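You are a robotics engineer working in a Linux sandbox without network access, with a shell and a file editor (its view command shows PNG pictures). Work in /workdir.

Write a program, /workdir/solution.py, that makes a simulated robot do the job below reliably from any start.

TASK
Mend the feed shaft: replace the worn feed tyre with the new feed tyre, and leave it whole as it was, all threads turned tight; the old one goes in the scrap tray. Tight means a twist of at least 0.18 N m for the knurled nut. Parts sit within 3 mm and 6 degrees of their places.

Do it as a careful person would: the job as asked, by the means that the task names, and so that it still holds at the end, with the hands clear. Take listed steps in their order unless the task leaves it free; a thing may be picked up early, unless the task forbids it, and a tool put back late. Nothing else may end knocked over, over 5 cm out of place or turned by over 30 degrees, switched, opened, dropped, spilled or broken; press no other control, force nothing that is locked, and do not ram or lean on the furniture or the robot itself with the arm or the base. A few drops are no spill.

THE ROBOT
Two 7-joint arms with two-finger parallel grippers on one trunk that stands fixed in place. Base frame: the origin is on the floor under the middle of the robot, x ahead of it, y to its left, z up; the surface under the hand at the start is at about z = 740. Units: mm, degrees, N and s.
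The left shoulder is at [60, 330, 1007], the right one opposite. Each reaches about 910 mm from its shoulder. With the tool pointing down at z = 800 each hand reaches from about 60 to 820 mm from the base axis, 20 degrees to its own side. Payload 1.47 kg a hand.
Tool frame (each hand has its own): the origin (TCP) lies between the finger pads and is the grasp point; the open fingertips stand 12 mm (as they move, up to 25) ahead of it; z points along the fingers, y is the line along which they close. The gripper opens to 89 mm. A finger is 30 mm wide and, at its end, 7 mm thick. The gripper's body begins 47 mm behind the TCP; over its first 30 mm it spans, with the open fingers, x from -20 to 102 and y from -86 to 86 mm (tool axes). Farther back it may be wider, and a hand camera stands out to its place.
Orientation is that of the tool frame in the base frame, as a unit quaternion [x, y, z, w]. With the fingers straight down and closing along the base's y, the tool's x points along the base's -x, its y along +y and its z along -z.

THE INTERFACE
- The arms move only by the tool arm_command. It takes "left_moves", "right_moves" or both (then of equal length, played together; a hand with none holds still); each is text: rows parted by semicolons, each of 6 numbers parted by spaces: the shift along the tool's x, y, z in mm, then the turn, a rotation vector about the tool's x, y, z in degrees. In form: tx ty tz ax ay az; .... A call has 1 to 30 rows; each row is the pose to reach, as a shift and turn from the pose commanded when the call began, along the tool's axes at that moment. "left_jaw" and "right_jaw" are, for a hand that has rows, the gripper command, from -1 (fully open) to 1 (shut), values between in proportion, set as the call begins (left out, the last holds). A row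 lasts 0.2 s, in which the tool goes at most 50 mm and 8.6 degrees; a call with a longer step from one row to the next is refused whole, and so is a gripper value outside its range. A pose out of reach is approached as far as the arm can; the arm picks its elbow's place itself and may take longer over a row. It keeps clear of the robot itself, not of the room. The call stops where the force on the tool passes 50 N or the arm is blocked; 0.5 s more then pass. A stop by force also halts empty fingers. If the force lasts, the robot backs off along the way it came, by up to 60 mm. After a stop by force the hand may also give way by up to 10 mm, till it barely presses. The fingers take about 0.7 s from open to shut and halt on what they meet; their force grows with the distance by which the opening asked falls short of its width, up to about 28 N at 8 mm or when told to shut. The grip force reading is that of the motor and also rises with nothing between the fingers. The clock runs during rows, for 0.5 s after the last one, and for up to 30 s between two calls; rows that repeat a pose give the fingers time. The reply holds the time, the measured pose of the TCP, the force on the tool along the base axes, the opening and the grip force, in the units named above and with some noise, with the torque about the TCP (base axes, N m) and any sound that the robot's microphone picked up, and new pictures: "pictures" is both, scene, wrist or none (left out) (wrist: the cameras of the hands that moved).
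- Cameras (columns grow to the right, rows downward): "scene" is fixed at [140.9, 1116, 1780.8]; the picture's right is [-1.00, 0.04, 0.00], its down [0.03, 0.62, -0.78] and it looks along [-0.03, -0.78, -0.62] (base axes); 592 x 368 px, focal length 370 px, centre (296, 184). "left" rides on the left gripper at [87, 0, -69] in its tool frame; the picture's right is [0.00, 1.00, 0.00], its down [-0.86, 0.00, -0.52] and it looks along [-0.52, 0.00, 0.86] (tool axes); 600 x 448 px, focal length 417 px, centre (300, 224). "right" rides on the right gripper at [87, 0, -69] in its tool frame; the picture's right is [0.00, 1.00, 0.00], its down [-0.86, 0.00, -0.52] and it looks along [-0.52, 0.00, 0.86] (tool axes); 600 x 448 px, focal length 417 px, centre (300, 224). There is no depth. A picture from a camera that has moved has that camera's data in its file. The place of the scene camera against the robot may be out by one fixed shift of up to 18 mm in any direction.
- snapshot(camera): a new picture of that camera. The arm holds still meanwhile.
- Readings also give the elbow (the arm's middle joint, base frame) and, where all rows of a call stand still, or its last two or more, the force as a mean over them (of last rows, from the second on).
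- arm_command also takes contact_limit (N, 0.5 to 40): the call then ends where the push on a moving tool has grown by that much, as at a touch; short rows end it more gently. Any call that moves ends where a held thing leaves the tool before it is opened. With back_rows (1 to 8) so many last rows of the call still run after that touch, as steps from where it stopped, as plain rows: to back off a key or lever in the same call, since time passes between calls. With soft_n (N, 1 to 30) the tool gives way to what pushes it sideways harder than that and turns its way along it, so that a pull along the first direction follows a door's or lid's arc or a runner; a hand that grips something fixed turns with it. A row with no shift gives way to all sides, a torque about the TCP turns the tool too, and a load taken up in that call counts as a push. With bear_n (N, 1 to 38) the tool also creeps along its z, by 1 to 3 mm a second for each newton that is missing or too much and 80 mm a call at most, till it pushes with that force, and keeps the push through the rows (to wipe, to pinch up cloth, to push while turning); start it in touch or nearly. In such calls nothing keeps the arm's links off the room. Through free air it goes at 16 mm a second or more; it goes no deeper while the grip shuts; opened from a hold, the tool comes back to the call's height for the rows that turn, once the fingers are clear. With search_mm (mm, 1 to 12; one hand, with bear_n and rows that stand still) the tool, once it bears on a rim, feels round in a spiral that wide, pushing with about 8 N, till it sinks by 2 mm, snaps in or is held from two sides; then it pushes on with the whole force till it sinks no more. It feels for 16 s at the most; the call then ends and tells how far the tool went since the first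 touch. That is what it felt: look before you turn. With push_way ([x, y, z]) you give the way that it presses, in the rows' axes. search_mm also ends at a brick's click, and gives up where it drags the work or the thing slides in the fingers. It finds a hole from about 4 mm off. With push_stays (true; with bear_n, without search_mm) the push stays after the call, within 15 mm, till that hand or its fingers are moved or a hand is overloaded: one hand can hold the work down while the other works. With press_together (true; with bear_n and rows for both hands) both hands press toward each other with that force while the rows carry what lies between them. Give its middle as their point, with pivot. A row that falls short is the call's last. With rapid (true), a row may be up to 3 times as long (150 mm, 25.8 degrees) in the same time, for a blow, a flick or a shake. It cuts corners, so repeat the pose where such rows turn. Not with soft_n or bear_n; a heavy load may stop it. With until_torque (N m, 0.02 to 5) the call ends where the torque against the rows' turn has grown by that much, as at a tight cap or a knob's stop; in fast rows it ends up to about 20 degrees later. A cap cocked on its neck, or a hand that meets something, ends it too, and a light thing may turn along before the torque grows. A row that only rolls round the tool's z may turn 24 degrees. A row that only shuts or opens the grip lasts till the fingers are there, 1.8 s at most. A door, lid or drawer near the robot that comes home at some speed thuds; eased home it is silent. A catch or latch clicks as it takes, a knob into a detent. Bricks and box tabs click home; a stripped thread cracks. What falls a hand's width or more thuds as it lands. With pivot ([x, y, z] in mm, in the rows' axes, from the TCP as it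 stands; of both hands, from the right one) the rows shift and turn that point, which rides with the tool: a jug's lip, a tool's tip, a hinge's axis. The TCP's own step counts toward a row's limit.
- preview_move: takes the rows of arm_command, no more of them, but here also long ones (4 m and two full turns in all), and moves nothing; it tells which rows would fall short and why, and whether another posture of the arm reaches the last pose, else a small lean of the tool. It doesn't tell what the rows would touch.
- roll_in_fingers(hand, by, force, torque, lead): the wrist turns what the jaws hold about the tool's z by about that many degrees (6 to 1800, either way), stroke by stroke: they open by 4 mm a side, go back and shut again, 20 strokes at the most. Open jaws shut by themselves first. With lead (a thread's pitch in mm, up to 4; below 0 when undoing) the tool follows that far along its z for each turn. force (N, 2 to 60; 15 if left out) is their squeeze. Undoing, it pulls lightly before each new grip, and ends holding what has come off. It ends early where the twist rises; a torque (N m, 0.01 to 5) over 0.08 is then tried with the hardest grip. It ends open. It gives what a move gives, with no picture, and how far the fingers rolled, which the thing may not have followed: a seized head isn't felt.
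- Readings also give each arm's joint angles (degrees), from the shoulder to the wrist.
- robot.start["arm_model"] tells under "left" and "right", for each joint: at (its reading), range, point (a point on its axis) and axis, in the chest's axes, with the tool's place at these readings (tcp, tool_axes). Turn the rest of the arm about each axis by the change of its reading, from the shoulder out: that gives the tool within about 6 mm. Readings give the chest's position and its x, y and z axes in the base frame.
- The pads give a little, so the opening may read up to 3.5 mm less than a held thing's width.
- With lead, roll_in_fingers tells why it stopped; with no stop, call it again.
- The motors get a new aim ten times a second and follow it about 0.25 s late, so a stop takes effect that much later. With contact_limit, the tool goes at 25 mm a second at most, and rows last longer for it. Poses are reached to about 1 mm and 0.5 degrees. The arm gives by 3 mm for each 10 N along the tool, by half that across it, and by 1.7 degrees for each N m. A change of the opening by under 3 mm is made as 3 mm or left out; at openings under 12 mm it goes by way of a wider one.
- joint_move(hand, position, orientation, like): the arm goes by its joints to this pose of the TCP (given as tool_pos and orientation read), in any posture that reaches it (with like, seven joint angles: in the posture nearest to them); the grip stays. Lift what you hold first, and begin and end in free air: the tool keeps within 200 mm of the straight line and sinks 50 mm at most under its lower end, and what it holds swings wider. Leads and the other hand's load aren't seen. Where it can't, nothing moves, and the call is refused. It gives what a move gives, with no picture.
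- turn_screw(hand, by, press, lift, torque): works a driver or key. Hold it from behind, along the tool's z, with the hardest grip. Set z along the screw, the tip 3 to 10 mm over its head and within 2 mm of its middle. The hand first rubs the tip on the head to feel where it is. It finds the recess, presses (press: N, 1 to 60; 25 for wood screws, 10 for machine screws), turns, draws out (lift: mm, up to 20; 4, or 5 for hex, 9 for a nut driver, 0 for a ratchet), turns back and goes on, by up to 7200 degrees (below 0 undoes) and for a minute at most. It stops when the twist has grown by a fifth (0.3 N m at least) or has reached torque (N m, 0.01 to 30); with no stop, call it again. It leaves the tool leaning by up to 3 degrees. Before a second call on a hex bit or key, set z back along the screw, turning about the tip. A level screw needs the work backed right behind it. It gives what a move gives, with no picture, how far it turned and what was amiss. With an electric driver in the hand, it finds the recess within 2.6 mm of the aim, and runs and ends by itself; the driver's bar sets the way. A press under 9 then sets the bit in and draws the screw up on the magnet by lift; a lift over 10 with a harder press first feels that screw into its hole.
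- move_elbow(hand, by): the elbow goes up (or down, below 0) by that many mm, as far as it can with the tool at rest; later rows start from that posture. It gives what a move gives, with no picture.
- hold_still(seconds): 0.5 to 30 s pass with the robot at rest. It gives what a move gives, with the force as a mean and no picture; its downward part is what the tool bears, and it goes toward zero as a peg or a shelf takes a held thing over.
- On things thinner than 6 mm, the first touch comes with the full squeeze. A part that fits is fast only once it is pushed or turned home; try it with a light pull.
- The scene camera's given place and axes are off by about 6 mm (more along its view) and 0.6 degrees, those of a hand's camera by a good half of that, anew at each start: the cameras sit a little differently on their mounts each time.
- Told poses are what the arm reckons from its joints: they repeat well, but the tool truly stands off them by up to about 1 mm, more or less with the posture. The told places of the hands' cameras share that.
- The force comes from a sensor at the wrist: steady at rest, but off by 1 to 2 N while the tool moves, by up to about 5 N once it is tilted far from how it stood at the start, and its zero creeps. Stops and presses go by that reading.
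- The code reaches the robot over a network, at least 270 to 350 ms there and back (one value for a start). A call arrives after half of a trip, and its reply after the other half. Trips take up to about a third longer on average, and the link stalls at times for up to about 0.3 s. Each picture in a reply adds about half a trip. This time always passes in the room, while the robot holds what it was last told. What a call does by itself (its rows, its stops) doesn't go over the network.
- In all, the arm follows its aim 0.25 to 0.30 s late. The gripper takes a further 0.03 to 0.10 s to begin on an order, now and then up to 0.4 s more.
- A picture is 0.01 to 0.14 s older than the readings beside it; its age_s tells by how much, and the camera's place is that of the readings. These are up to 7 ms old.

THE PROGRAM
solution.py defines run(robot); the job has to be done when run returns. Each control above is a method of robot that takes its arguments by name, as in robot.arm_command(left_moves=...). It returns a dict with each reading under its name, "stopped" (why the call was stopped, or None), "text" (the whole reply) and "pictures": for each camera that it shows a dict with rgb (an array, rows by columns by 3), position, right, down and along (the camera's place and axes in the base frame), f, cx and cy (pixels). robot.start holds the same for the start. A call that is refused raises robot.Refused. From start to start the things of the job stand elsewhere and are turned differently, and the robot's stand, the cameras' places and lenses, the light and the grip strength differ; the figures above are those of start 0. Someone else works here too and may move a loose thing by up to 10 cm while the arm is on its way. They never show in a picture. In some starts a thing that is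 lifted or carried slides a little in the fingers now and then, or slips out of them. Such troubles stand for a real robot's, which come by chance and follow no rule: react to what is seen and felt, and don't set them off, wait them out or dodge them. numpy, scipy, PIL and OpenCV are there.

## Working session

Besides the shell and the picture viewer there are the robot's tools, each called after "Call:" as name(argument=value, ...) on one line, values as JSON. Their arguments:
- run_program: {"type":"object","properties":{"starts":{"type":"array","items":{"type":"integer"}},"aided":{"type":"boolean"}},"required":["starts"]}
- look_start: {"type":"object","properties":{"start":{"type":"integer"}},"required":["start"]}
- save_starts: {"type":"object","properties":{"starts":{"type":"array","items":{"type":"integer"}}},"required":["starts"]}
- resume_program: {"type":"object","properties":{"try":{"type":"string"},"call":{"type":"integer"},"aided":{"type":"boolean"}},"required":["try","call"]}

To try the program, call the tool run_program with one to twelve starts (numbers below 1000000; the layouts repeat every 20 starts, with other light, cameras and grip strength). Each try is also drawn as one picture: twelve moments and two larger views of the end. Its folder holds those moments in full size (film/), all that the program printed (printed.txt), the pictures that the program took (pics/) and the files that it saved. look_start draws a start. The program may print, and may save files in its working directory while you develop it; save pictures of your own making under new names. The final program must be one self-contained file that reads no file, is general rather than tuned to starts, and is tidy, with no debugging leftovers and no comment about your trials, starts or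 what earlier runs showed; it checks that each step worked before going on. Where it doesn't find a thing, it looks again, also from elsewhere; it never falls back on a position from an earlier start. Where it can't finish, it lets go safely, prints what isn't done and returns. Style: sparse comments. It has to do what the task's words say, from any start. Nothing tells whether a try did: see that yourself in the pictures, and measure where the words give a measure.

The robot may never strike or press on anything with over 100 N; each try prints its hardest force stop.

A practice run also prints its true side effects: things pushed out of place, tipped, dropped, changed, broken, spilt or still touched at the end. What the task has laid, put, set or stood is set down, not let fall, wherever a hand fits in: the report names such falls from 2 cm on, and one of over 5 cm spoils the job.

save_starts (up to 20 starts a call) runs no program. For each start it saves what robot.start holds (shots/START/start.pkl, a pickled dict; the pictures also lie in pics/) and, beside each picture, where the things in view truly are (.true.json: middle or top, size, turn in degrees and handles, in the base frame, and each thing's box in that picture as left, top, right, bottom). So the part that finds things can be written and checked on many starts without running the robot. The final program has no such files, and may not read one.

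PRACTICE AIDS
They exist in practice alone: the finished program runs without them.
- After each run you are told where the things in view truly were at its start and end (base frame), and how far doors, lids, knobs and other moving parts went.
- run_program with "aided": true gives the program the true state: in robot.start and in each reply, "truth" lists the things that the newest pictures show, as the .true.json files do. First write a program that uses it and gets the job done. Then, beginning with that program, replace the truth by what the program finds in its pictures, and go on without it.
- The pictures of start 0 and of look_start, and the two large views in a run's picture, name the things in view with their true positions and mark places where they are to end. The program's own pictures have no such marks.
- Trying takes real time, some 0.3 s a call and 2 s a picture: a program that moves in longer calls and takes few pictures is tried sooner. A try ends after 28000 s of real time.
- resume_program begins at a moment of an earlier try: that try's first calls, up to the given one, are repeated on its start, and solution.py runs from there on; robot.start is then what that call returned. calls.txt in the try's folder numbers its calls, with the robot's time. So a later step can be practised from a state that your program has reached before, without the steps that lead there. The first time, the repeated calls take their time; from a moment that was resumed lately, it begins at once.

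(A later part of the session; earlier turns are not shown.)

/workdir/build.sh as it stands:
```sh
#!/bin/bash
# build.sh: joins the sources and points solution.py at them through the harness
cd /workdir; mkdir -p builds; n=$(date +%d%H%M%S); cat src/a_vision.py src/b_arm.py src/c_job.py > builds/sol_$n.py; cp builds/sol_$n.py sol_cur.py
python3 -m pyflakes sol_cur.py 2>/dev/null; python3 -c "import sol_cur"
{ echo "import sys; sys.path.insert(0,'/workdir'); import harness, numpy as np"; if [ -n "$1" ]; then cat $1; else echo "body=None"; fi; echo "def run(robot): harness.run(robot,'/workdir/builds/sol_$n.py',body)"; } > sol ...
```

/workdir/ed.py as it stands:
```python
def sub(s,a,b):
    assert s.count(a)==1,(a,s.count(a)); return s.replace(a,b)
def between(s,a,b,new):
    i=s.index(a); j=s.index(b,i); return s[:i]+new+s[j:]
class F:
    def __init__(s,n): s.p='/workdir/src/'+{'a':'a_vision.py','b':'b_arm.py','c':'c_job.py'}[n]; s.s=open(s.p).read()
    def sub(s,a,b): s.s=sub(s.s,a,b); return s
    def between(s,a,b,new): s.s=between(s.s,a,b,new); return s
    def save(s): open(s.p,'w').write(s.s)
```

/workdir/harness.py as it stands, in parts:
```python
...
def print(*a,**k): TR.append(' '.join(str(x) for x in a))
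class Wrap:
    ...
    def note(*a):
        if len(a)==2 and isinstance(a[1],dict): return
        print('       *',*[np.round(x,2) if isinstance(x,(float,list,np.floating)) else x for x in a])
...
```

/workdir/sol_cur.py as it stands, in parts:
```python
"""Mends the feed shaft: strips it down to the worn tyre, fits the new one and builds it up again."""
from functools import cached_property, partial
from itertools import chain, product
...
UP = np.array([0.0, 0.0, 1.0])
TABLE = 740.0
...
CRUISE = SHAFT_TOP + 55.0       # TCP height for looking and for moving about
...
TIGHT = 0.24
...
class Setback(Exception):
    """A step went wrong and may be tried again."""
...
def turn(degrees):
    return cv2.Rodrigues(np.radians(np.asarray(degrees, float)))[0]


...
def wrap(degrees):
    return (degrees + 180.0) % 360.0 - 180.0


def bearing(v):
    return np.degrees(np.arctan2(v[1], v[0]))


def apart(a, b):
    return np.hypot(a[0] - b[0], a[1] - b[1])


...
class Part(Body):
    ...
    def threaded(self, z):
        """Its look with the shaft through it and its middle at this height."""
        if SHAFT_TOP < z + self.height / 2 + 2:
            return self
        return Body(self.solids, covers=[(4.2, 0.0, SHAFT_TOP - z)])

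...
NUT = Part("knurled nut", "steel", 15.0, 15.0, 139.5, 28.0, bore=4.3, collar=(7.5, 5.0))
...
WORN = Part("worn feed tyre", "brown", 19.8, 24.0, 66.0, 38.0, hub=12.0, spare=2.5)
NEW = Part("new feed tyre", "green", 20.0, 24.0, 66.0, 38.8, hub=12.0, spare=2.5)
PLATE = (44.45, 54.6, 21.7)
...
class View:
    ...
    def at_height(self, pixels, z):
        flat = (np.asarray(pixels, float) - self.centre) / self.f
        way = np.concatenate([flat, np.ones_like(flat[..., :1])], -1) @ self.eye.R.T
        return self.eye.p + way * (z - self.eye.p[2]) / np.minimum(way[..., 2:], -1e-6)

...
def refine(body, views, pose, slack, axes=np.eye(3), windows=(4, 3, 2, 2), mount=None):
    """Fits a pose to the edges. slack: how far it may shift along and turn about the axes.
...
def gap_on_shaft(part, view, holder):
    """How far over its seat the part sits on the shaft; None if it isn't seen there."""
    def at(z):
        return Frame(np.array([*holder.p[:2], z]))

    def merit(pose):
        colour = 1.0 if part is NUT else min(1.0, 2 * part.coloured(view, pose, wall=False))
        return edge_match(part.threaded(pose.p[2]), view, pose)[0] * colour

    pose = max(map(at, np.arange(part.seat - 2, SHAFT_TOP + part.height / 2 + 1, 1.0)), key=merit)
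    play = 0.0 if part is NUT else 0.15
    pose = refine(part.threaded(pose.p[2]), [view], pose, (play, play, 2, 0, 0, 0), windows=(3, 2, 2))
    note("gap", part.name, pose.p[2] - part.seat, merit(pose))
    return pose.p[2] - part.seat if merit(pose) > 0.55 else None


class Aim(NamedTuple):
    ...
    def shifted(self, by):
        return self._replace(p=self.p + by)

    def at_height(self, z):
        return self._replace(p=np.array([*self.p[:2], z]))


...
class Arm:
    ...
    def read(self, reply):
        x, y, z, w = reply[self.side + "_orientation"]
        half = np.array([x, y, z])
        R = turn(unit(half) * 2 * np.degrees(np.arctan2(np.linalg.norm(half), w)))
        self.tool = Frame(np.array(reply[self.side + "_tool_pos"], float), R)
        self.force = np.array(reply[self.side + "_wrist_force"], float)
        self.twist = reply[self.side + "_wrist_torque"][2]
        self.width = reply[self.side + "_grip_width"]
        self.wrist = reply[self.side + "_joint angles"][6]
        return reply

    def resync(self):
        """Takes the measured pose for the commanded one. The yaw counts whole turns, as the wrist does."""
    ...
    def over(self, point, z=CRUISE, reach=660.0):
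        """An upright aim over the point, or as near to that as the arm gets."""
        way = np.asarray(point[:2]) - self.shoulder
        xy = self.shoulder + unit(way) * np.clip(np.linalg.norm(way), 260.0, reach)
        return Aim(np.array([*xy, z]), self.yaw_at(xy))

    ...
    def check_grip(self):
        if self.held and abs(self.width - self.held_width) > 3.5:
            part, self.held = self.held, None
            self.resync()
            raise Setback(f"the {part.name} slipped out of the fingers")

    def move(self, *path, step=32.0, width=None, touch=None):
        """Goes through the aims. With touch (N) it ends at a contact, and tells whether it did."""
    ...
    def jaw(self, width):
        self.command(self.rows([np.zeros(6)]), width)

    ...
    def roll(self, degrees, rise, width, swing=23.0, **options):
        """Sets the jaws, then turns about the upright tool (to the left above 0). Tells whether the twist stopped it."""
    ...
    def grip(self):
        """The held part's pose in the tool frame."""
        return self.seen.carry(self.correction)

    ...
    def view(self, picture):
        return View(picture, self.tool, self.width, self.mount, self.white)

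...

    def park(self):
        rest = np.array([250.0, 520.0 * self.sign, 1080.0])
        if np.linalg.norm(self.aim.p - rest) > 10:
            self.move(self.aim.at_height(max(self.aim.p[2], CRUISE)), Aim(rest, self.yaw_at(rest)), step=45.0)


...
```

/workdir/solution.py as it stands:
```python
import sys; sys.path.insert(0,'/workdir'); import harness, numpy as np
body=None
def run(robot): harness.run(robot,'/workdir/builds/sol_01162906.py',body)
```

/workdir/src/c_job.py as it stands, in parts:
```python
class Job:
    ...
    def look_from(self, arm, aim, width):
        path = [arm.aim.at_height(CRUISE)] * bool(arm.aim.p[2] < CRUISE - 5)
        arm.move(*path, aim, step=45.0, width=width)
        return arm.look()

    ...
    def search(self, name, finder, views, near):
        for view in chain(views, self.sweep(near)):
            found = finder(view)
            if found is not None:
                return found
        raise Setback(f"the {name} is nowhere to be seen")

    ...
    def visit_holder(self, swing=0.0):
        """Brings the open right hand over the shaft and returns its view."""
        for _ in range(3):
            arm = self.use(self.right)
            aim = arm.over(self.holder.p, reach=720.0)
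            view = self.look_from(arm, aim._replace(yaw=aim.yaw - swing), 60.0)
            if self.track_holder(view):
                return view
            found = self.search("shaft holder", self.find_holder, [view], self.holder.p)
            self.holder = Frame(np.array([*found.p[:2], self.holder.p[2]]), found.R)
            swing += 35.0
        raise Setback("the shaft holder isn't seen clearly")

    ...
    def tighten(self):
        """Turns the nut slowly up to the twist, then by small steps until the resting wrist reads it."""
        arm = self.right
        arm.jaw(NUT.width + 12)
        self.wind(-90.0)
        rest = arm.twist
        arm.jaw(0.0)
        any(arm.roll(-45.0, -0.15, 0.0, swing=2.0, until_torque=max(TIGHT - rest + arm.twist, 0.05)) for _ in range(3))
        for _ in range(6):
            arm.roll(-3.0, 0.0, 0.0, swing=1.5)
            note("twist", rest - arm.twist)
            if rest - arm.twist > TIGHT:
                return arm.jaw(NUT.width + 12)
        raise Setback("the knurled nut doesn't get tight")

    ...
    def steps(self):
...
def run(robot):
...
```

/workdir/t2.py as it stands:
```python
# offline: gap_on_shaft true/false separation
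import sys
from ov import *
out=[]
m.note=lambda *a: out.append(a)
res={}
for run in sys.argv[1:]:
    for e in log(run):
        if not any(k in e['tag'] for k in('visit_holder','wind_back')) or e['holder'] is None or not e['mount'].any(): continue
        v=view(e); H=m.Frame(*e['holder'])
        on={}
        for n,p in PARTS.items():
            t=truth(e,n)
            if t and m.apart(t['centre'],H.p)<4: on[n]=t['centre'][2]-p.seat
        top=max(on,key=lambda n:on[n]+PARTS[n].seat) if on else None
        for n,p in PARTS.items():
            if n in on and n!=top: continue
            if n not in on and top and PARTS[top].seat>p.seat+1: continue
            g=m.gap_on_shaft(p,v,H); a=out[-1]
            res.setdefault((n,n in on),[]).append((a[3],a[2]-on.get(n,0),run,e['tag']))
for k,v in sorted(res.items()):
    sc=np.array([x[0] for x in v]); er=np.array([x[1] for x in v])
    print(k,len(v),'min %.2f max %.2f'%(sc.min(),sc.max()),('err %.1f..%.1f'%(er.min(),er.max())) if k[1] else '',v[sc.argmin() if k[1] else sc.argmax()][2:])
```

```bash
cd /workdir; grep -n "run_down>roll\|tighten\|twist" runs/013_start9/trace.txt | grep -v "look#\|wind>" | sed 's/; the commanded pose.*//; s/q\[.*, \(-\?[0-9]*\)\]/q7 \1/' | cut -c1-190 | sed -n 5,42p
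```

```text
328: 244  454.7 (22.3) r screw_on>run_down>roll [503.7, -9.8, 900.7] F[-0.7, -4.2, -0.8] Tz 0.03 w27.7 q7 131 
334: 248  467.6 (24.4) r screw_on>run_down>roll [504.4, -9.2, 899.3] F[-0.4, 0.1, -0.9] Tz 0.01 w27.7 q7 131 
340: 252  480.9 (21.5) r screw_on>run_down>roll [504.1, -9.1, 899.6] F[-1.3, -2.6, 1.2] Tz 0.04 w27.7 q7 131 
346: 256  491.1 (12.8) r screw_on>run_down>roll [504.5, -9.2, 898.9] F[0.5, -0.2, -1.1] Tz -0.08 w27.2 q7 -9 stopped in row 13 (right hand): the torque grew by the amount asked
347: 257  492.4 ( 2.6) r screw_on>tighten>jaw [504.5, -9.2, 899.0] F[0.2, -0.1, -1.1] Tz 0.01 w40.3 q7 -9 
353: 261  497.5 ( 2.2) r screw_on>tighten>jaw [504.0, -9.0, 898.7] F[1.1, 0.3, -1.0] Tz -0.04 w27.7 q7 -83 
354: 262  499.4 ( 6.1) r screw_on>tighten>roll [503.9, -8.3, 898.7] F[-0.6, -0.4, -0.4] Tz -0.16 w27.2 q7 -77 stopped in row 5 (right hand): the torque grew by the amount asked
355: 263  501.1 ( 5.8) r screw_on>tighten>roll [503.9, -8.2, 898.7] F[0.2, -0.5, -0.7] Tz 0.22 w27.2 q7 -75 
356:       * twist -0.21
357: 264  502.8 ( 5.6) r screw_on>tighten>roll [504.0, -8.2, 898.6] F[0.1, -0.5, -0.9] Tz 0.22 w27.2 q7 -73 
358:       * twist -0.21
359: 265  504.5 ( 5.7) r screw_on>tighten>roll [504.0, -8.1, 898.6] F[0.8, 0.0, -0.6] Tz 0.31 w27.2 q7 -70 
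360:       * twist -0.3
361: 266  506.2 ( 5.7) r screw_on>tighten>roll [504.1, -8.1, 898.5] F[-0.1, -0.9, -0.3] Tz 0.35 w27.2 q7 -67 
362:       * twist -0.34
363: 267  507.9 ( 5.6) r screw_on>tighten>roll [504.2, -8.1, 898.4] F[0.6, -0.4, -0.9] Tz 0.41 w27.2 q7 -64 
364:       * twist -0.4
365: 268  509.6 ( 5.6) r screw_on>tighten>roll [504.2, -8.0, 898.4] F[0.3, -0.4, -0.6] Tz 0.45 w27.2 q7 -61 
366:       * twist -0.44
384: 280  526.1 ( 2.6) r screw_on>run_down>roll [504.0, -9.4, 898.0] F[0.1, -0.1, -0.8] Tz -0.12 w28.3 q7 -153 stopped in row 3 (right hand): the torque grew by the amount asked
385: 281  527.4 ( 2.6) r screw_on>tighten>jaw [504.0, -9.2, 899.2] F[-0.2, -0.2, -0.7] Tz 0.02 w40.0 q7 -153 
391: 285  532.3 ( 2.5) r screw_on>tighten>jaw [503.6, -9.0, 900.2] F[2.6, 1.3, -1.1] Tz 0.09 w27.7 q7 -94 
392: 286  533.6 ( 4.0) r screw_on>tighten>roll [503.6, -9.0, 900.2] F[0.5, 0.2, -0.5] Tz 0.03 w27.7 q7 -93 stopped in row 3 (right hand): the torque grew by the amount asked
393: 287  535.4 ( 5.2) r screw_on>tighten>roll [503.5, -8.6, 900.2] F[-0.2, -0.4, -0.6] Tz 0.43 w27.7 q7 -91 
394:       * twist -0.41
395: 288  537.1 ( 5.7) r screw_on>tighten>roll [503.6, -8.8, 900.1] F[0.0, 0.1, -0.8] Tz 0.4 w28.0 q7 -88 
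396:       * twist -0.38
397: 289  538.8 ( 5.8) r screw_on>tighten>roll [503.6, -8.6, 900.1] F[-0.2, -0.5, -0.1] Tz 0.3 w28.0 q7 -86 
398:       * twist -0.28
399: 290  540.5 ( 5.9) r screw_on>tighten>roll [503.7, -8.7, 900.1] F[0.6, 0.4, -0.7] Tz 0.34 w28.3 q7 -83 
400:       * twist -0.32
401: 291  542.2 ( 5.6) r screw_on>tighten>roll [503.8, -8.4, 900.0] F[1.1, 0.1, -0.8] Tz 0.28 w28.3 q7 -80 
402:       * twist -0.26
403: 292  543.9 ( 5.5) r screw_on>tighten>roll [503.9, -9.0, 900.1] F[0.6, 0.0, -1.2] Tz 0.25 w28.3 q7 -77 
404:       * twist -0.23
422: 304  559.5 ( 3.0) r screw_on>run_down>roll [504.6, -9.1, 898.0] F[1.2, 0.6, -1.1] Tz -0.09 w28.0 q7 -153 stopped in row 3 (right hand): the torque grew by the amount asked
423: 305  560.8 ( 2.5) r screw_on>tighten>jaw [504.3, -9.2, 898.5] F[0.0, 0.0, -0.7] Tz 0.02 w40.0 q7 -153 
429: 309  565.8 ( 2.9) r screw_on>tighten>jaw [503.7, -8.8, 899.7] F[2.6, 1.2, -1.0] Tz 0.0 w27.2 q7 -94 
```

```bash
cd /workdir && grep -v "^ *\*\|look#" runs/013_start1/trace.txt | awk '$1<=160 && ($1%6==0 || $1>=116 && $1<=124)' | sed 's/ F\[.*w[0-9.]* q/ q/' | cut -c1-200 | head -48
```

```text
   6   15.6 ( 1.5) r calibrate>look_from>move [506.1, -111.2, 982.2] q[138, -12, -107, 109, -13, 67, -64] 
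  12   23.4 ( 0.9) r visit_holder>look_from>move [506.0, -110.0, 942.4] q[150, -12, -120, 112, -12, 61, -130] 
  18   32.8 ( 2.0) r unscrew>wind>roll [504.4, -110.8, 898.8] q[155, -15, -125, 117, -15, 54, 153] 
  30   58.2 ( 0.7) r unscrew>wind>move [505.6, -109.5, 900.2] q[152, -17, -122, 116, -17, 56, 126] 
  36   74.0 (17.1) r take_off>unscrew>roll [505.6, -110.2, 902.2] q[135, -61, -85, 112, -61, 83, -126] 
  48  102.8 (15.7) r take_off>unscrew>roll [505.2, -110.2, 905.0] q[135, -62, -84, 111, -62, 84, -126] 
  54  114.5 ( 5.5) r take_off>close_on>jaw [505.3, -110.0, 909.4] q[135, -61, -84, 111, -61, 84, -126] 
  60  126.9 ( 1.2) r set_down>release>jaw [515.3, -6.1, 766.6] q[159, -68, -105, 101, -71, 71, -100] 
  66  135.9 ( 0.8) r take_off>surround>move [504.4, -109.8, 919.2] q[135, -56, -85, 110, -57, 82, -101] 
  72  147.1 ( 4.5) r put_aside>carry>move [498.7, -215.2, 801.0] q[119, -62, -95, 125, -69, 70, -94] 
  78  157.6 ( 1.1) r take_off>surround>move [504.4, -109.5, 923.3] q[134, -55, -85, 111, -55, 81, -102] 
  84  167.4 ( 6.9) r strip>take_off>move [504.1, -109.6, 928.3] q[134, -54, -85, 110, -55, 82, -102] 
  90  180.3 ( 1.1) r visit_holder>look_from>move [504.1, -110.4, 941.2] q[134, -53, -84, 109, -54, 82, -102] 
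  96  189.4 ( 1.5) r take_off>close_on>jaw [504.7, -110.1, 849.5] q[136, -57, -94, 115, -61, 73, -99] 
 102  203.1 ( 1.5) r set_down>release>jaw [450.0, -15.3, 771.5] q[153, -62, -104, 115, -70, 66, -96] 
 108  210.9 ( 0.8) r take_off>surround>move [497.8, -108.7, 923.0] q[125, -42, -79, 131, -79, 67, -81] 
 114  227.7 ( 5.0) r scrap>carry>move [593.5, -264.1, 808.8] q[126, -49, -105, 124, -94, 61, -72] 
 116  232.2 ( 1.3) r set_down>release>jaw [593.4, -263.0, 774.8] q[129, -52, -110, 123, -99, 61, -69] 
 117  234.3 ( 1.5) r scrap>set_down>move [593.6, -264.0, 942.4] q[114, -41, -86, 121, -76, 68, -85] 
 118  236.0 ( 1.0) r locate>look_from>move [599.5, -266.1, 942.2] q[125, -53, -91, 97, -53, 84, -106] 
 120  239.2 ( 1.9) r locate>look_from>move [539.7, 65.7, 941.4] q[175, -64, -93, 73, -63, 93, -109] right hand out of reach, approached as far as the arm can: row 8 (row 8: joint 1 at its end (1 is at
!!!!!! setback: the right arm fell short of its aim: out of reach
 121  240.9 ( 1.1) r visit_holder>look_from>move [503.4, -109.9, 942.5] q[135, -61, -80, 109, -60, 89, -99] 
 123  244.3 ( 1.9) r visit_holder>look_from>move [505.9, -110.8, 941.9] q[134, -51, -85, 109, -52, 81, -43] 
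!!!!!! setback: the right arm fell short of its aim: out of reach
 132  257.6 ( 1.7) r visit_holder>look_from>move [505.5, -110.4, 941.9] q[135, -53, -84, 108, -53, 83, -43] 
 138  266.4 ( 1.7) r locate>look_from>move [512.9, 75.3, 962.9] q[175, -62, -90, 75, -62, 95, -64] right hand out of reach, approached as far as the arm can: row 7 (row 7: joint 1 at its end (1 is at 
!!!!!! setback: the right arm fell short of its aim: out of reach
!!!!!! setback: the right arm fell short of its aim: out of reach
 150  286.5 ( 1.7) r visit_holder>look_from>move [505.0, -109.8, 942.3] q[135, -57, -82, 108, -56, 86, -41] 
 156  300.9 ( 3.9) r locate>look_from>move [526.4, 115.9, 942.5] q[79, 55, -67, 66, 49, 86, -42] 
!!!!!! setback: the knurled nut doesn't get tight
!!!!!! setback: the knurled nut doesn't get tight
!!!!!! setback: the knurled nut doesn't get tight
!!!!!! setback: the knurled nut doesn't get tight
!!!!!! setback: the knurled nut doesn't get tight
!!!!!! setback: the knurled nut doesn't get tight
!!!!!! setback: the knurled nut doesn't get tight
!!!!!! setback: the knurled nut doesn't get tight
!!!!!! not done: screw the knurled nut on tight
```

```bash
cd /workdir && for s in 1 3 9 16; do echo == $s; grep -v "^ *\*\|look#\|!!!\|preview" runs/013_start$s/trace.txt | awk '$1<=260' | python3 -c "
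import sys,re
L=[l for l in sys.stdin if ' q[' in l]
for l in L[:5]+L[12::22]:
    print(l.split()[0], re.search(r'\) ([lr]) ',l).group(1), re.search(r'\[[^\]]*\]',l).group(0), re.search(r'q\[[^\]]*\]',l).group(0))
"; done; grep -h "lowered\|play\|RIM\|pull" runs/013_start*/trace.txt | tr -s ' ' | tr '\n' ';' | sed 's/ \* //g; s/lowered/L/g; s/new feed //g'; echo; sed -n '/^ 23[3-7]/,+3p' runs/013_start3/trace.txt | cut -c1-200
```

```text
== 1
1 l [250.3, 519.5, 1079.8] q[4, -50, -29, 132, -22, 94, -112]
2 r [508.5, -110.4, 982.3] q[133, -26, -95, 106, -27, 72, -119]
4 r [506.4, -111.9, 941.1] q[148, -13, -118, 113, -12, 61, 0]
6 r [506.1, -111.2, 982.2] q[138, -12, -107, 109, -13, 67, -64]
8 r [477.1, -104.7, 944.3] q[151, 19, -117, 139, -10, 29, -122]
21 r [505.1, -109.8, 899.0] q[150, -17, -120, 116, -17, 55, 125]
49 r [505.5, -109.2, 905.5] q[150, -16, -120, 115, -17, 56, 126]
80 r [504.6, -110.3, 918.3] q[134, -55, -86, 111, -56, 80, -102]
110 r [497.8, -108.1, 824.8] q[136, -45, -97, 134, -92, 61, -70]
147 r [512.7, 72.8, 978.8] q[175, -60, -91, 75, -60, 96, -75]
178 r [499.0, -109.4, 904.8] q[124, 33, -91, 138, 24, 23, -147]
206 r [506.1, -111.5, 904.3] q[90, 24, -71, 115, 26, 59, -159]
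237 r [499.9, -216.3, 808.0] q[75, 25, -62, 129, 33, 43, -164]
== 3
1 l [250.2, 520.3, 1080.1] q[23, -60, -36, 130, -31, 102, -98]
2 r [555.3, -6.8, 983.2] q[49, 24, -20, 83, 8, 73, -145]
4 r [553.1, -7.2, 943.3] q[66, 30, -42, 88, 21, 69, -23]
6 r [553.2, -7.1, 981.2] q[58, 26, -32, 83, 14, 73, -83]
8 r [522.7, -3.8, 943.1] q[69, 9, -29, 119, -30, 35, -110]
21 r [554.8, -10.3, 899.1] q[81, 48, -69, 90, 46, 73, 105]
49 r [554.5, -9.8, 906.0] q[53, 27, -24, 92, 12, 62, -134]
79 r [555.4, -9.4, 923.8] q[47, 26, -18, 90, 9, 64, -145]
122 r [547.5, -9.0, 824.9] q[61, 25, -26, 120, -33, 18, -103]
153 r [545.0, -179.4, 941.5] q[41, 9, -26, 110, 5, 61, -143]
186 r [554.6, -9.8, 907.8] q[47, 26, -18, 92, 9, 62, -145]
220 r [554.5, -9.7, 917.3] q[44, 25, -13, 91, 6, 63, -144]
249 r [554.2, -10.8, 905.1] q[79, 43, -63, 90, 40, 72, 134]
== 9
1 l [250.9, 519.3, 1080.1] q[23, -60, -36, 130, -31, 102, -98]
2 r [503.4, -9.2, 983.2] q[57, 15, -24, 96, 6, 69, -144]
4 r [505.1, -9.2, 941.7] q[71, 20, -41, 100, 15, 64, -20]
6 r [504.6, -9.5, 982.4] q[64, 16, -32, 96, 9, 69, -81]
8 r [474.9, -6.7, 943.4] q[71, 1, -27, 127, -37, 36, -104]
21 r [504.3, -9.3, 899.0] q[93, 44, -74, 101, 45, 71, 103]
49 r [504.0, -9.4, 905.6] q[63, 20, -31, 104, 12, 58, -132]
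79 r [504.1, -8.6, 923.4] q[56, 18, -22, 102, 8, 61, -145]
110 r [497.9, -9.3, 825.0] q[66, 19, -27, 128, -42, 17, -95]
140 r [496.9, -10.0, 905.1] q[86, 10, -46, 127, -30, 27, -108]
173 r [503.6, -9.8, 942.2] q[69, 19, -38, 100, 13, 64, -149]
206 r [521.1, 96.5, 796.3] q[63, 45, -27, 85, 23, 55, -153]
235 r [502.9, -8.2, 905.2] q[69, 21, -37, 104, 15, 59, -131]
== 16
1 l [251.3, 519.6, 1080.1] q[12, -54, -32, 131, -26, 97, -106]
2 r [606.9, -7.5, 983.2] q[50, 37, -32, 66, 19, 81, -150]
4 r [605.4, -7.2, 941.3] q[62, 44, -52, 72, 34, 78, -27]
6 r [604.9, -7.7, 982.0] q[56, 40, -43, 66, 26, 82, -88]
8 r [576.0, -2.9, 944.5] q[82, 22, -49, 110, -8, 34, -125]
21 r [604.7, -10.0, 899.2] q[72, 59, -72, 75, 55, 83, 108]
49 r [604.5, -9.9, 905.8] q[55, 40, -35, 77, 23, 69, -140]
79 r [605.4, -8.9, 923.3] q[52, 38, -32, 75, 20, 71, -151]
110 r [598.5, -8.3, 824.3] q[73, 37, -41, 111, 2, 19, -130]
144 r [540.5, -94.9, 810.9] q[55, 27, -31, 111, 19, 46, -153]
174 r [605.1, -9.6, 870.4] q[49, 39, -26, 81, 17, 62, -149]
207 r [605.3, -9.0, 944.4] q[47, 36, -25, 73, 15, 73, -148]
235 r [604.0, -9.4, 903.8] q[48, 37, -25, 78, 16, 67, -138]
pull 2.4;RIM [ -0.13 -0.19 159.04];L tyre 77.07; 174 332.4 ( 2.1) r slide_down>centre_in_play>move [499.4, -108.5, 903.6] F[-1.7, -1.0, -1.9] Tz -0.03 w38.7 q[124, 33, -91, 138, 24, 23, -148] ; 175 333.9 ( 2.3) r slide_down>centre_in_play>move [497.8, -108.3, 905.3] F[3.0, -0.7, -0.8] Tz 0.0 w38.7 q[125, 33, -91, 138, 24, 23, -147] ;play 1.45 0.36; 176 335.4 ( 2.3) r slide_down>centre_in_play>move [498.8, -107.8, 904.5] F[-0.2, -3.2, -0.1] Tz -0.04 w38.7 q[124, 33, -91, 138, 24, 24, -147] ; 177 336.8 ( 2.2) r slide_down>centre_in_play>move [499.0, -109.4, 904.8] F[0.8, 0.9, -1.1] Tz -0.01 w38.7 q[124, 33, -91, 138, 24, 23, -148] ;play 1.48 -0.45; 178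 337.9 ( 1.5) r centre_in_play>settle>move [499.0, -109.4, 904.8] F[0.9, 0.7, -1.1] Tz -0.01 w38.7 q[124, 33, -91, 138, 24, 23, -147] ; 179 339.0 ( 1.4) r centre_in_play>settle>move [499.3, -108.7, 904.9] F[1.1, 0.1, -1.1] Tz -0.03 w38.7 q[124, 32, -91, 138, 23, 24, -148] ; 180 340.1 ( 1.1) r centre_in_play>settle>move [499.1, -108.9, 904.7] F[1.0, 0.1, -1.1] Tz -0.02 w38.7 q[124, 32, -91, 138, 24, 24, -148] ; 181 341.2 ( 1.3) r centre_in_play>settle>move [499.1, -108.9, 904.7] F[1.0, -0.1, -1.2] Tz -0.01 w38.7 q[124, 32, -91, 138, 24, 24, -148] ;L tyre 0.5;L long spacer 52.11; 203 375.6 ( 2.7) r slide_down>centre_in_play>move [506.4, -110.0, 904.0] F[-1.4, -0.7, 0.0] Tz 0.0 w16.5 q[90, 24, -71, 115, 27, 59, -159] ; 204 377.1 ( 2.6) r slide_down>centre_in_play>move [505.0, -110.3, 905.4] F[3.0, -0.6, 0.1] Tz 0.01 w16.5 q[91, 23, -71, 115, 26, 58, -159] ;play 1.25 0.61; 205 378.5 ( 2.6) r slide_down>centre_in_play>move [505.7, -109.8, 904.4] F[0.2, -3.2, 0.3] Tz -0.01 w16.5 q[90, 24, -71, 115, 26, 59, -159] ; 206 380.0 ( 2.5) r slide_down>centre_in_play>move [506.1, -111.5, 904.3] F[-0.2, 0.8, 0.2] Tz 0.0 w16.5 q[90, 24, -71, 115, 26, 59, -159] ;play 1.59 -0.44; 207 381.0 ( 1.7) r centre_in_play>settle>move [506.4, -110.7, 905.6] F[0.1, 0.3, 0.0] Tz -0.01 w16.5 q[90, 24, -71, 115, 26, 59, -159] ; 208 382.2 ( 1.2) r centre_in_play>settle>move [505.2, -110.3, 904.3] F[0.1, 0.4, 0.1] Tz 0.0 w16.5 q[90, 23, -71, 115, 26, 59, -159] ; 209 383.2 ( 1.2) r centre_in_play>settle>move [505.8, -110.4, 905.0] F[-0.3, 0.2, -0.1] Tz -0.01 w16.5 q[90, 24, -71, 115, 26, 59, -159] ;L long spacer -0.39;L guide disc -0.27;L brass bush 12.95; 248 440.4 ( 4.4) r slide_down>centre_in_play>move [506.0, -110.4, 900.7] F[-1.0, 0.1, 0.2] Tz 0.01 w20.1 q[81, 17, -59, 116, 18, 56, -153] ; 249 441.8 (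 4.7) r slide_down>centre_in_play>move [504.1, -110.1, 901.4] F[4.6, -0.4, -1.8] Tz 0.0 w20.1 q[82, 16, -60, 117, 17, 55, -152] ;play 1.69 1.07; 250 443.3 ( 4.9) r slide_down>centre_in_play>move [505.2, -109.5, 901.3] F[0.5, -2.8, -0.1] Tz 0.01 w20.1 q[82, 17, -59, 116, 17, 55, -152] ; 251 444.8 ( 5.0) r slide_down>centre_in_play>move [505.4, -111.0, 901.0] F[-0.1, 1.0, 0.0] Tz 0.0 w20.1 q[82, 16, -59, 116, 17, 55, -152] ;play 1.42 -0.24; 252 445.8 ( 3.0) r centre_in_play>settle>move [504.5, -110.3, 900.9] F[0.2, 0.2, -0.1] Tz 0.0 w20.1 q[82, 16, -59, 116, 17, 55, -152] ; 253 446.9 ( 1.4) r centre_in_play>settle>move [504.5, -110.1, 900.9] F[0.2, 0.2, 0.0] Tz 0.0 w20.1 q[82, 16, -59, 116, 17, 55, -152] ; 254 448.0 ( 1.4) r centre_in_play>settle>move [505.7, -110.2, 900.8] F[0.1, 0.3, -0.1] Tz 0.01 w20.1 q[82, 17, -59, 116, 17, 55, -152] ; 255 449.0 ( 1.4) r centre_in_play>settle>move [505.7, -110.2, 900.8] F[0.2, 0.3, -0.1] Tz 0.01 w20.1 q[82, 17, -59, 116, 17, 55, -152] ;L brass bush -0.85;L knurled nut -0.46;pull 0.0;pull 2.7;L tyre -0.15;L long spacer -0.43;L guide disc 0.1;L brass bush -0.2;RIM [ -0.12 0.35 152.39];L knurled nut -1.28;pull 0.0;pull 2.3;L tyre -0.06;L long spacer 0.07;L guide disc -0.64;L brass bush -0.44;L knurled nut -0.8;pull 0.1;pull 2.3;L tyre 77.24; 136 270.8 ( 2.8) r slide_down>centre_in_play>move [497.9, -8.9, 904.1] F[-1.6, -0.4, -1.7] Tz 0.01 w38.1 q[86, 10, -47, 127, -30, 26, -108] ; 137 272.3 ( 3.0) r slide_down>centre_in_play>move [496.2, -9.2, 905.5] F[2.0, 0.0, 0.0] Tz 0.01 w38.1 q[87, 9, -47, 127, -32, 27, -107] ;play 1.62 0.5; 138 273.8 ( 3.1) r slide_down>centre_in_play>move [496.6, -8.5, 903.7] F[0.8, -2.8, -0.7] Tz -0.01 w38.1 q[86, 10, -46, 127, -30, 27, -108] ; 139 276.1 ( 4.4) r slide_down>centre_in_play>move [496.9, -10.0, 905.1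] F[-0.6, 3.0, -1.3] Tz 0.03 w38.1 q[86, 10, -46, 127, -30, 27, -109] ;play 1.22 -0.1; 140 277.4 ( 2.3) r centre_in_play>settle>move [496.9, -10.0, 905.1] F[-0.2, 0.9, -0.6] Tz 0.01 w38.1 q[86, 10, -46, 127, -30, 27, -108] ; 141 278.4 ( 1.8) r centre_in_play>settle>move [497.1, -9.3, 904.7] F[0.2, -0.4, -1.4] Tz 0.02 w38.1 q[86, 10, -46, 127, -30, 27, -108] ;L tyre 0.65;L long spacer -0.17;L guide disc 0.03;L brass bush -0.27;L knurled nut -0.29;
 233 look#55 right run_down>wind>look
       * holder [555.15 -10.02 740.05] -0.05 [0.76 0.93]
       * gap knurled nut 6.89 0.86
 234  401.7 ( 1.1) r run_down>wind>move [555.0, -10.0, 906.1] F[0.4, 0.3, -0.1] Tz 0.01 w39.2 q[41, 26, -10, 92, 5, 61, -154] 
 235  407.2 (25.3) r screw_on>run_down>roll [554.7, -9.9, 904.9] F[-0.7, 0.0, 2.6] Tz 0.01 w28.1 q[79, 43, -63, 90, 40, 71, 134] 
 236  411.3 ( 6.3) r run_down>wind>roll [555.0, -10.8, 903.9] F[0.3, 0.4, -0.1] Tz 0.0 w40.0 q[43, 26, -13, 92, 7, 61, -135] 
 237 look#56 right run_down>wind>look [knurled nut [555.0, -10.0, 886.0] tilt 0 yaw 118.0]
       * holder [553.94 -10.75 740.05] -0.05 [0.72 0.88]
```

```bash
cd /workdir && sed -n '/^ 237/,+12p' runs/013_start3/trace.txt | cut -c1-170
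cat > exp2.py <<'E'
def body(m,w):
    arm=m.Arm.__new__(m.Arm); arm.robot=w; arm.side='right'; arm.sign=-1; arm.shoulder=np.array([60.,-330.]); arm.held=None
    r=arm.read(w.start); arm.resync()
    def show(r): print(r['right_tool_pos'],r['right_joint angles'],r['right_elbow'],r['t'],r['text'][-150:] if r['stopped'] else '')
    aim=arm.over(np.array([505,-110.]),1050.)
    arm.move(arm.aim.at_height(1050.),aim); r=w.last; show(r)
    q=list(r['right_joint angles'])
    like=[m.wrap(q[0]+180),-q[1],m.wrap(q[2]+180)]+q[3:]
    try: r=w.joint_move(hand='right',position=list(r['right_tool_pos']),orientation=list(r['right_orientation']),like=like); show(r)
    except w.Refused as e: print('refused',e)
    arm.read(w.last); arm.resync()
    for p in ((525,117),(455,-160),(400,-200),(605,40),(505,-110),(600,200)):
        arm.move(arm.over(np.array(p,float))); show(w.last)
    arm.move(arm.over(np.array([505,-110.])))
    arm.roll(arm.wrist-155,0,40); show(w.last); arm.roll(arm.wrist+155,0,40); show(w.last)
E
./build.sh exp2.py
```

```text
 237 look#56 right run_down>wind>look [knurled nut [555.0, -10.0, 886.0] tilt 0 yaw 118.0]
       * holder [553.94 -10.75 740.05] -0.05 [0.72 0.88]
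       * gap knurled nut 6.92 0.52
!!!!!! setback: the knurled nut isn't seen on the shaft
 238  413.2 ( 1.0) r recover>jaw [555.1, -9.8, 904.3] F[-0.3, 0.2, -0.1] Tz 0.0 w48.1 q[43, 26, -13, 92, 7, 61, -135] 
 239  414.5 ( 0.8) r recover>move [555.1, -10.0, 942.1] F[0.1, -0.1, -0.3] Tz 0.0 w48.1 q[43, 24, -13, 88, 6, 67, -134] 
 240  415.9 ( 0.9) r visit_holder>look_from>move [553.5, -10.5, 942.1] F[0.1, 0.2, 0.0] Tz 0.0 w59.9 q[42, 24, -11, 89, 5, 66, -143] 
 241 look#57 right visit_holder>look_from>look
       * holder [553.96  -9.79 740.05] 0.1 [0.76 0.95]
       * gap knurled nut 7.23 0.88
 242  418.2 ( 1.4) r screw_on>surround>move [553.9, -9.6, 936.0] F[-0.1, 0.4, 0.2] Tz 0.01 w41.9 q[42, 24, -11, 90, 5, 65, -143] 
 243 look#58 right screw_on>surround>look
       * holder [554.16  -9.88 740.05] 0.05 [0.76 0.94]
```

Call:
resume_program(try="013_start1", call=118)

```text
start 1: the program ran to its end; ended at 270 s after 11 calls; force stops 0; side effects: none; picture: runs/014_start1/film.png
truly, at the start (base frame, mm): drive gear middle [505.0, -110.0, 774.0], turned -90.0 degrees; new feed tyre middle [525.0, 117.0, 752.0], turned 108.0 degrees; long spacer middle [505.0, -110.0, 831.0], turned -90.0 degrees; guide disc middle [505.0, -110.0, 850.0], turned -90.0 degrees; brass bush middle [505.0, -110.0, 864.0], turned -90.0 degrees; knurled nut middle [505.0, -110.0, 879.0], turned -90.0 degrees; worn feed tyre middle [505.0, -110.0, 806.0], turned -90.0 degrees; scrap tray inside top [594.0, -265.0, 743.0], turned -95.0 degrees; shaft holder middle [505.0, -110.0, 813.0], turned -90.0 degrees; scrap tray middle [594.0, -265.0, 754.0], turned -95.0 degrees
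truly, at the end (base frame, mm): drive gear middle [505.0, -109.0, 774.0], turned -90.0 degrees; short spacer middle [505.0, -110.0, 787.0], turned -90.0 degrees; new feed tyre middle [525.0, 117.0, 752.0], turned 108.0 degrees; long spacer middle [450.0, -15.0, 753.0], turned -77.0 degrees; guide disc middle [571.0, 30.0, 746.0], turned -81.0 degrees; brass bush middle [500.0, -216.0, 747.0], turned -101.0 degrees; knurled nut middle [514.0, -5.0, 747.0], turned 21.0 degrees; worn feed tyre middle [600.0, -267.0, 756.0], turned -109.0 degrees; scrap tray inside top [594.0, -265.0, 743.0], turned -95.0 degrees; shaft holder middle [505.0, -110.0, 813.0], turned -90.0 degrees; scrap tray middle [594.0, -265.0, 754.0], turned -95.0 degrees; leaflet middle [794.0, -55.0, 873.0], turned -93.0 degrees
[505.6, -110.4, 1048.8] [136.0, -44.9, -79.3, 96.0, -44.1, 93.5, -108.4] [239.9, -432.1, 1221.3] 238.9 
[505.9, -110.8, 1049.4] [-44.2, 43.6, 99.9, 96.0, -43.0, 92.8, -109.3] [235.9, -428.9, 1224.9] 243.6 
[526.0, 117.3, 941.1] [8.0, 58.3, 72.2, 64.8, -54.1, 89.7, -115.9] [308.0, -244.2, 1147.1] 246.0 
[454.1, -160.0, 940.5] [-64.4, 49.6, 104.9, 124.4, -48.7, 78.1, -102.3] [198.0, -500.9, 1207.1] 248.7 
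[399.7, -199.7, 941.4] [-79.7, 55.2, 116.3, 136.7, -48.5, 80.1, -99.1] [146.9, -545.2, 1192.9] 250.2 
[605.4, 38.7, 942.2] [1.9, 59.1, 69.6, 59.5, -53.4, 90.2, -118.5] [319.0, -272.0, 1142.1] 253.8 
[505.3, -109.1, 941.3] [-46.1, 46.3, 91.8, 110.1, -47.6, 77.4, -106.6] [243.9, -445.0, 1211.1] 256.7 
[531.3, 133.7, 941.5] [13.5, 59.3, 68.6, 57.9, -52.9, 90.4, -118.8] [303.0, -221.1, 1140.1] 259.4 
[504.7, -109.8, 942.2] [-21.1, 9.6, 49.8, 113.5, -8.2, 60.5, 128.0] [150.9, -321.8, 1290.1] 266.0 
[505.4, -109.4, 941.6] [-46.0, 49.4, 93.5, 109.8, -50.4, 79.6, -126.2] [251.2, -452.0, 1200.0] 269.8 
real 23 s, sim 270 s, 11 calls
```

```bash
cd /workdir && python3 - <<'E'
from ed import *
F('a').sub('''    pose = refine(part.threaded(pose.p[2]), [view], pose, (play, play, 2, 0, 0, 0), windows=(3, 2, 2))''',
'''    axes = turn(UP * bearing(view.eye.p - holder.p))
    pose = refine(part.threaded(pose.p[2]), [view], pose, (play, 0.6, 2, 0, 0, 0), axes, (3, 2, 2))''').save()
F('b').sub('''        self.wrist = reply[self.side + "_joint angles"][6]
''','''        self.joints, self.quaternion = list(reply[self.side + "_joint angles"]), list(reply[self.side + "_orientation"])
        self.wrist = self.joints[6]
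''').sub('''    def park(self):''','''    def refold(self):
        """Where the shoulder has wound up near a limit, takes the same posture with its joints the other way round."""
        def mirrored():
            return [wrap(self.joints[0] + 180), -self.joints[1], wrap(self.joints[2] + 180), *self.joints[3:]]

        if max(map(abs, self.joints[:3:2])) > max(map(abs, mirrored()[:3:2])) + 25:
            self.move(self.aim.at_height(TABLE + 320), self.over(self.aim.p, TABLE + 320, reach=500.0), step=45.0)
            with suppress(self.robot.Refused):
                self.read(self.robot.joint_move(hand=self.side, position=list(self.tool.p), orientation=self.quaternion,
                                                like=mirrored()))
                self.resync()

    def park(self):''').save()
F('a').sub("from functools import","from contextlib import suppress\nfrom functools import").save()
F('c').sub('''        path = [arm.aim.at_height(CRUISE)] * bool''','''        arm.refold()
        path = [arm.aim.at_height(CRUISE)] * bool''').between("        any(arm.roll(-45.0","        raise Setback(\"the knurled nut doesn't get tight\")",'''        for _ in range(3):
            if arm.roll(-45.0, -0.15, 0.0, swing=2.0, until_torque=TIGHT - 0.04):
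                break
        for _ in range(8):
            arm.roll(-3.0, 0.0, 0.0, swing=1.5)
            note("twist", arm.twist - rest)
            if arm.twist - rest > TIGHT:
                return arm.jaw(NUT.width + 12)
''').save()
E
cat > drop.py <<'E'
def body(m,w):
    import inspect
    rng=np.random.default_rng(int(abs(w.start['right_tool_pos'][0])*10+abs(w.start['left_joint angles'][0])*10)+SEED)
    move=m.Arm.move; done=set()
    def faulty(self,*path,**kw):
        names=[f.function for f in inspect.stack(0)]
        key=self.held and (self.held.name,'thread_on' in names)
        if names[1]=='carry' and key not in done and 'shift' not in names and 'recover' not in names and WANT(key):
            done.add(key)
            aims=self.steps(path,12.,7.5); top=max(a.p[2] for a in aims)
            ok=[i for i,a in enumerate(aims[:-2]) if a.p[2]>top-70 and m.apart(a.p,w.job.holder.p)>12] or [0]
            k=int(rng.choice(ok)); move(self,*aims[:k+1])
            lean=float(rng.choice([0,0,8,-15,20]))
            if lean: move(self,self.aim._replace(tilt=self.aim.tilt+lean).shifted(8*m.UP))
            at=self.tool.out(self.grip.p); name=self.held.name
            self.jaw(self.width+6); self.jaw(0.); w._r.hold_still(seconds=3)
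            t=[t for t in w._r.snapshot(camera='scene').get('truth') or [] if t['name']==name and 'centre' in t]
            m.print('DROP',name,'from',np.round(at-w.job.holder.p),'lean',lean,'->',t and (np.round(np.array(t[0]['centre'])-w.job.holder.p),t[0].get('tilt'),round(m.apart(t[0]['centre'],at))))
            self.check_grip()
        return move(self,*path,**kw)
    m.Arm.move=faulty
    m.run(w)
E
(echo "SEED=0; WANT=lambda key: True"; cat drop.py) > exp3.py; ./build.sh exp3.py; python3 t2.py 013_start3 013_start1 2>&1 | tail -14
```

```text
('brass bush', False) 20 min 0.00 max 0.00  ('013_start3', '78 visit_holder>look_from')
('brass bush', True) 4 min 0.70 max 0.79 err -1.0..1.7 ('013_start3', '207 visit_holder>look_from')
('guide disc', False) 16 min 0.00 max 0.00  ('013_start3', '92 visit_holder>look_from')
('guide disc', True) 4 min 0.85 max 0.95 err 0.2..1.6 ('013_start1', '233 visit_holder>look_from')
('knurled nut', False) 24 min 0.00 max 0.18  ('013_start1', '149 visit_holder>look_from')
('knurled nut', True) 18 min 0.54 max 0.90 err -0.5..0.9 ('013_start1', '355 visit_holder>look_from')
('long spacer', False) 12 min 0.00 max 0.00  ('013_start3', '118 visit_holder>look_from')
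('long spacer', True) 4 min 0.78 max 0.89 err -0.3..1.3 ('013_start1', '91 visit_holder>look_from')
('new feed tyre', False) 10 min 0.00 max 0.00  ('013_start3', '118 visit_holder>look_from')
('new feed tyre', True) 2 min 0.76 max 0.77 err -0.3..0.4 ('013_start1', '185 visit_holder>look_from')
('worn feed tyre', False) 10 min 0.00 max 0.01  ('013_start1', '142 visit_holder>look_from')
('worn feed tyre', True) 2 min 0.78 max 0.79 err 0.2..1.3 ('013_start1', '105 visit_holder>look_from')
```

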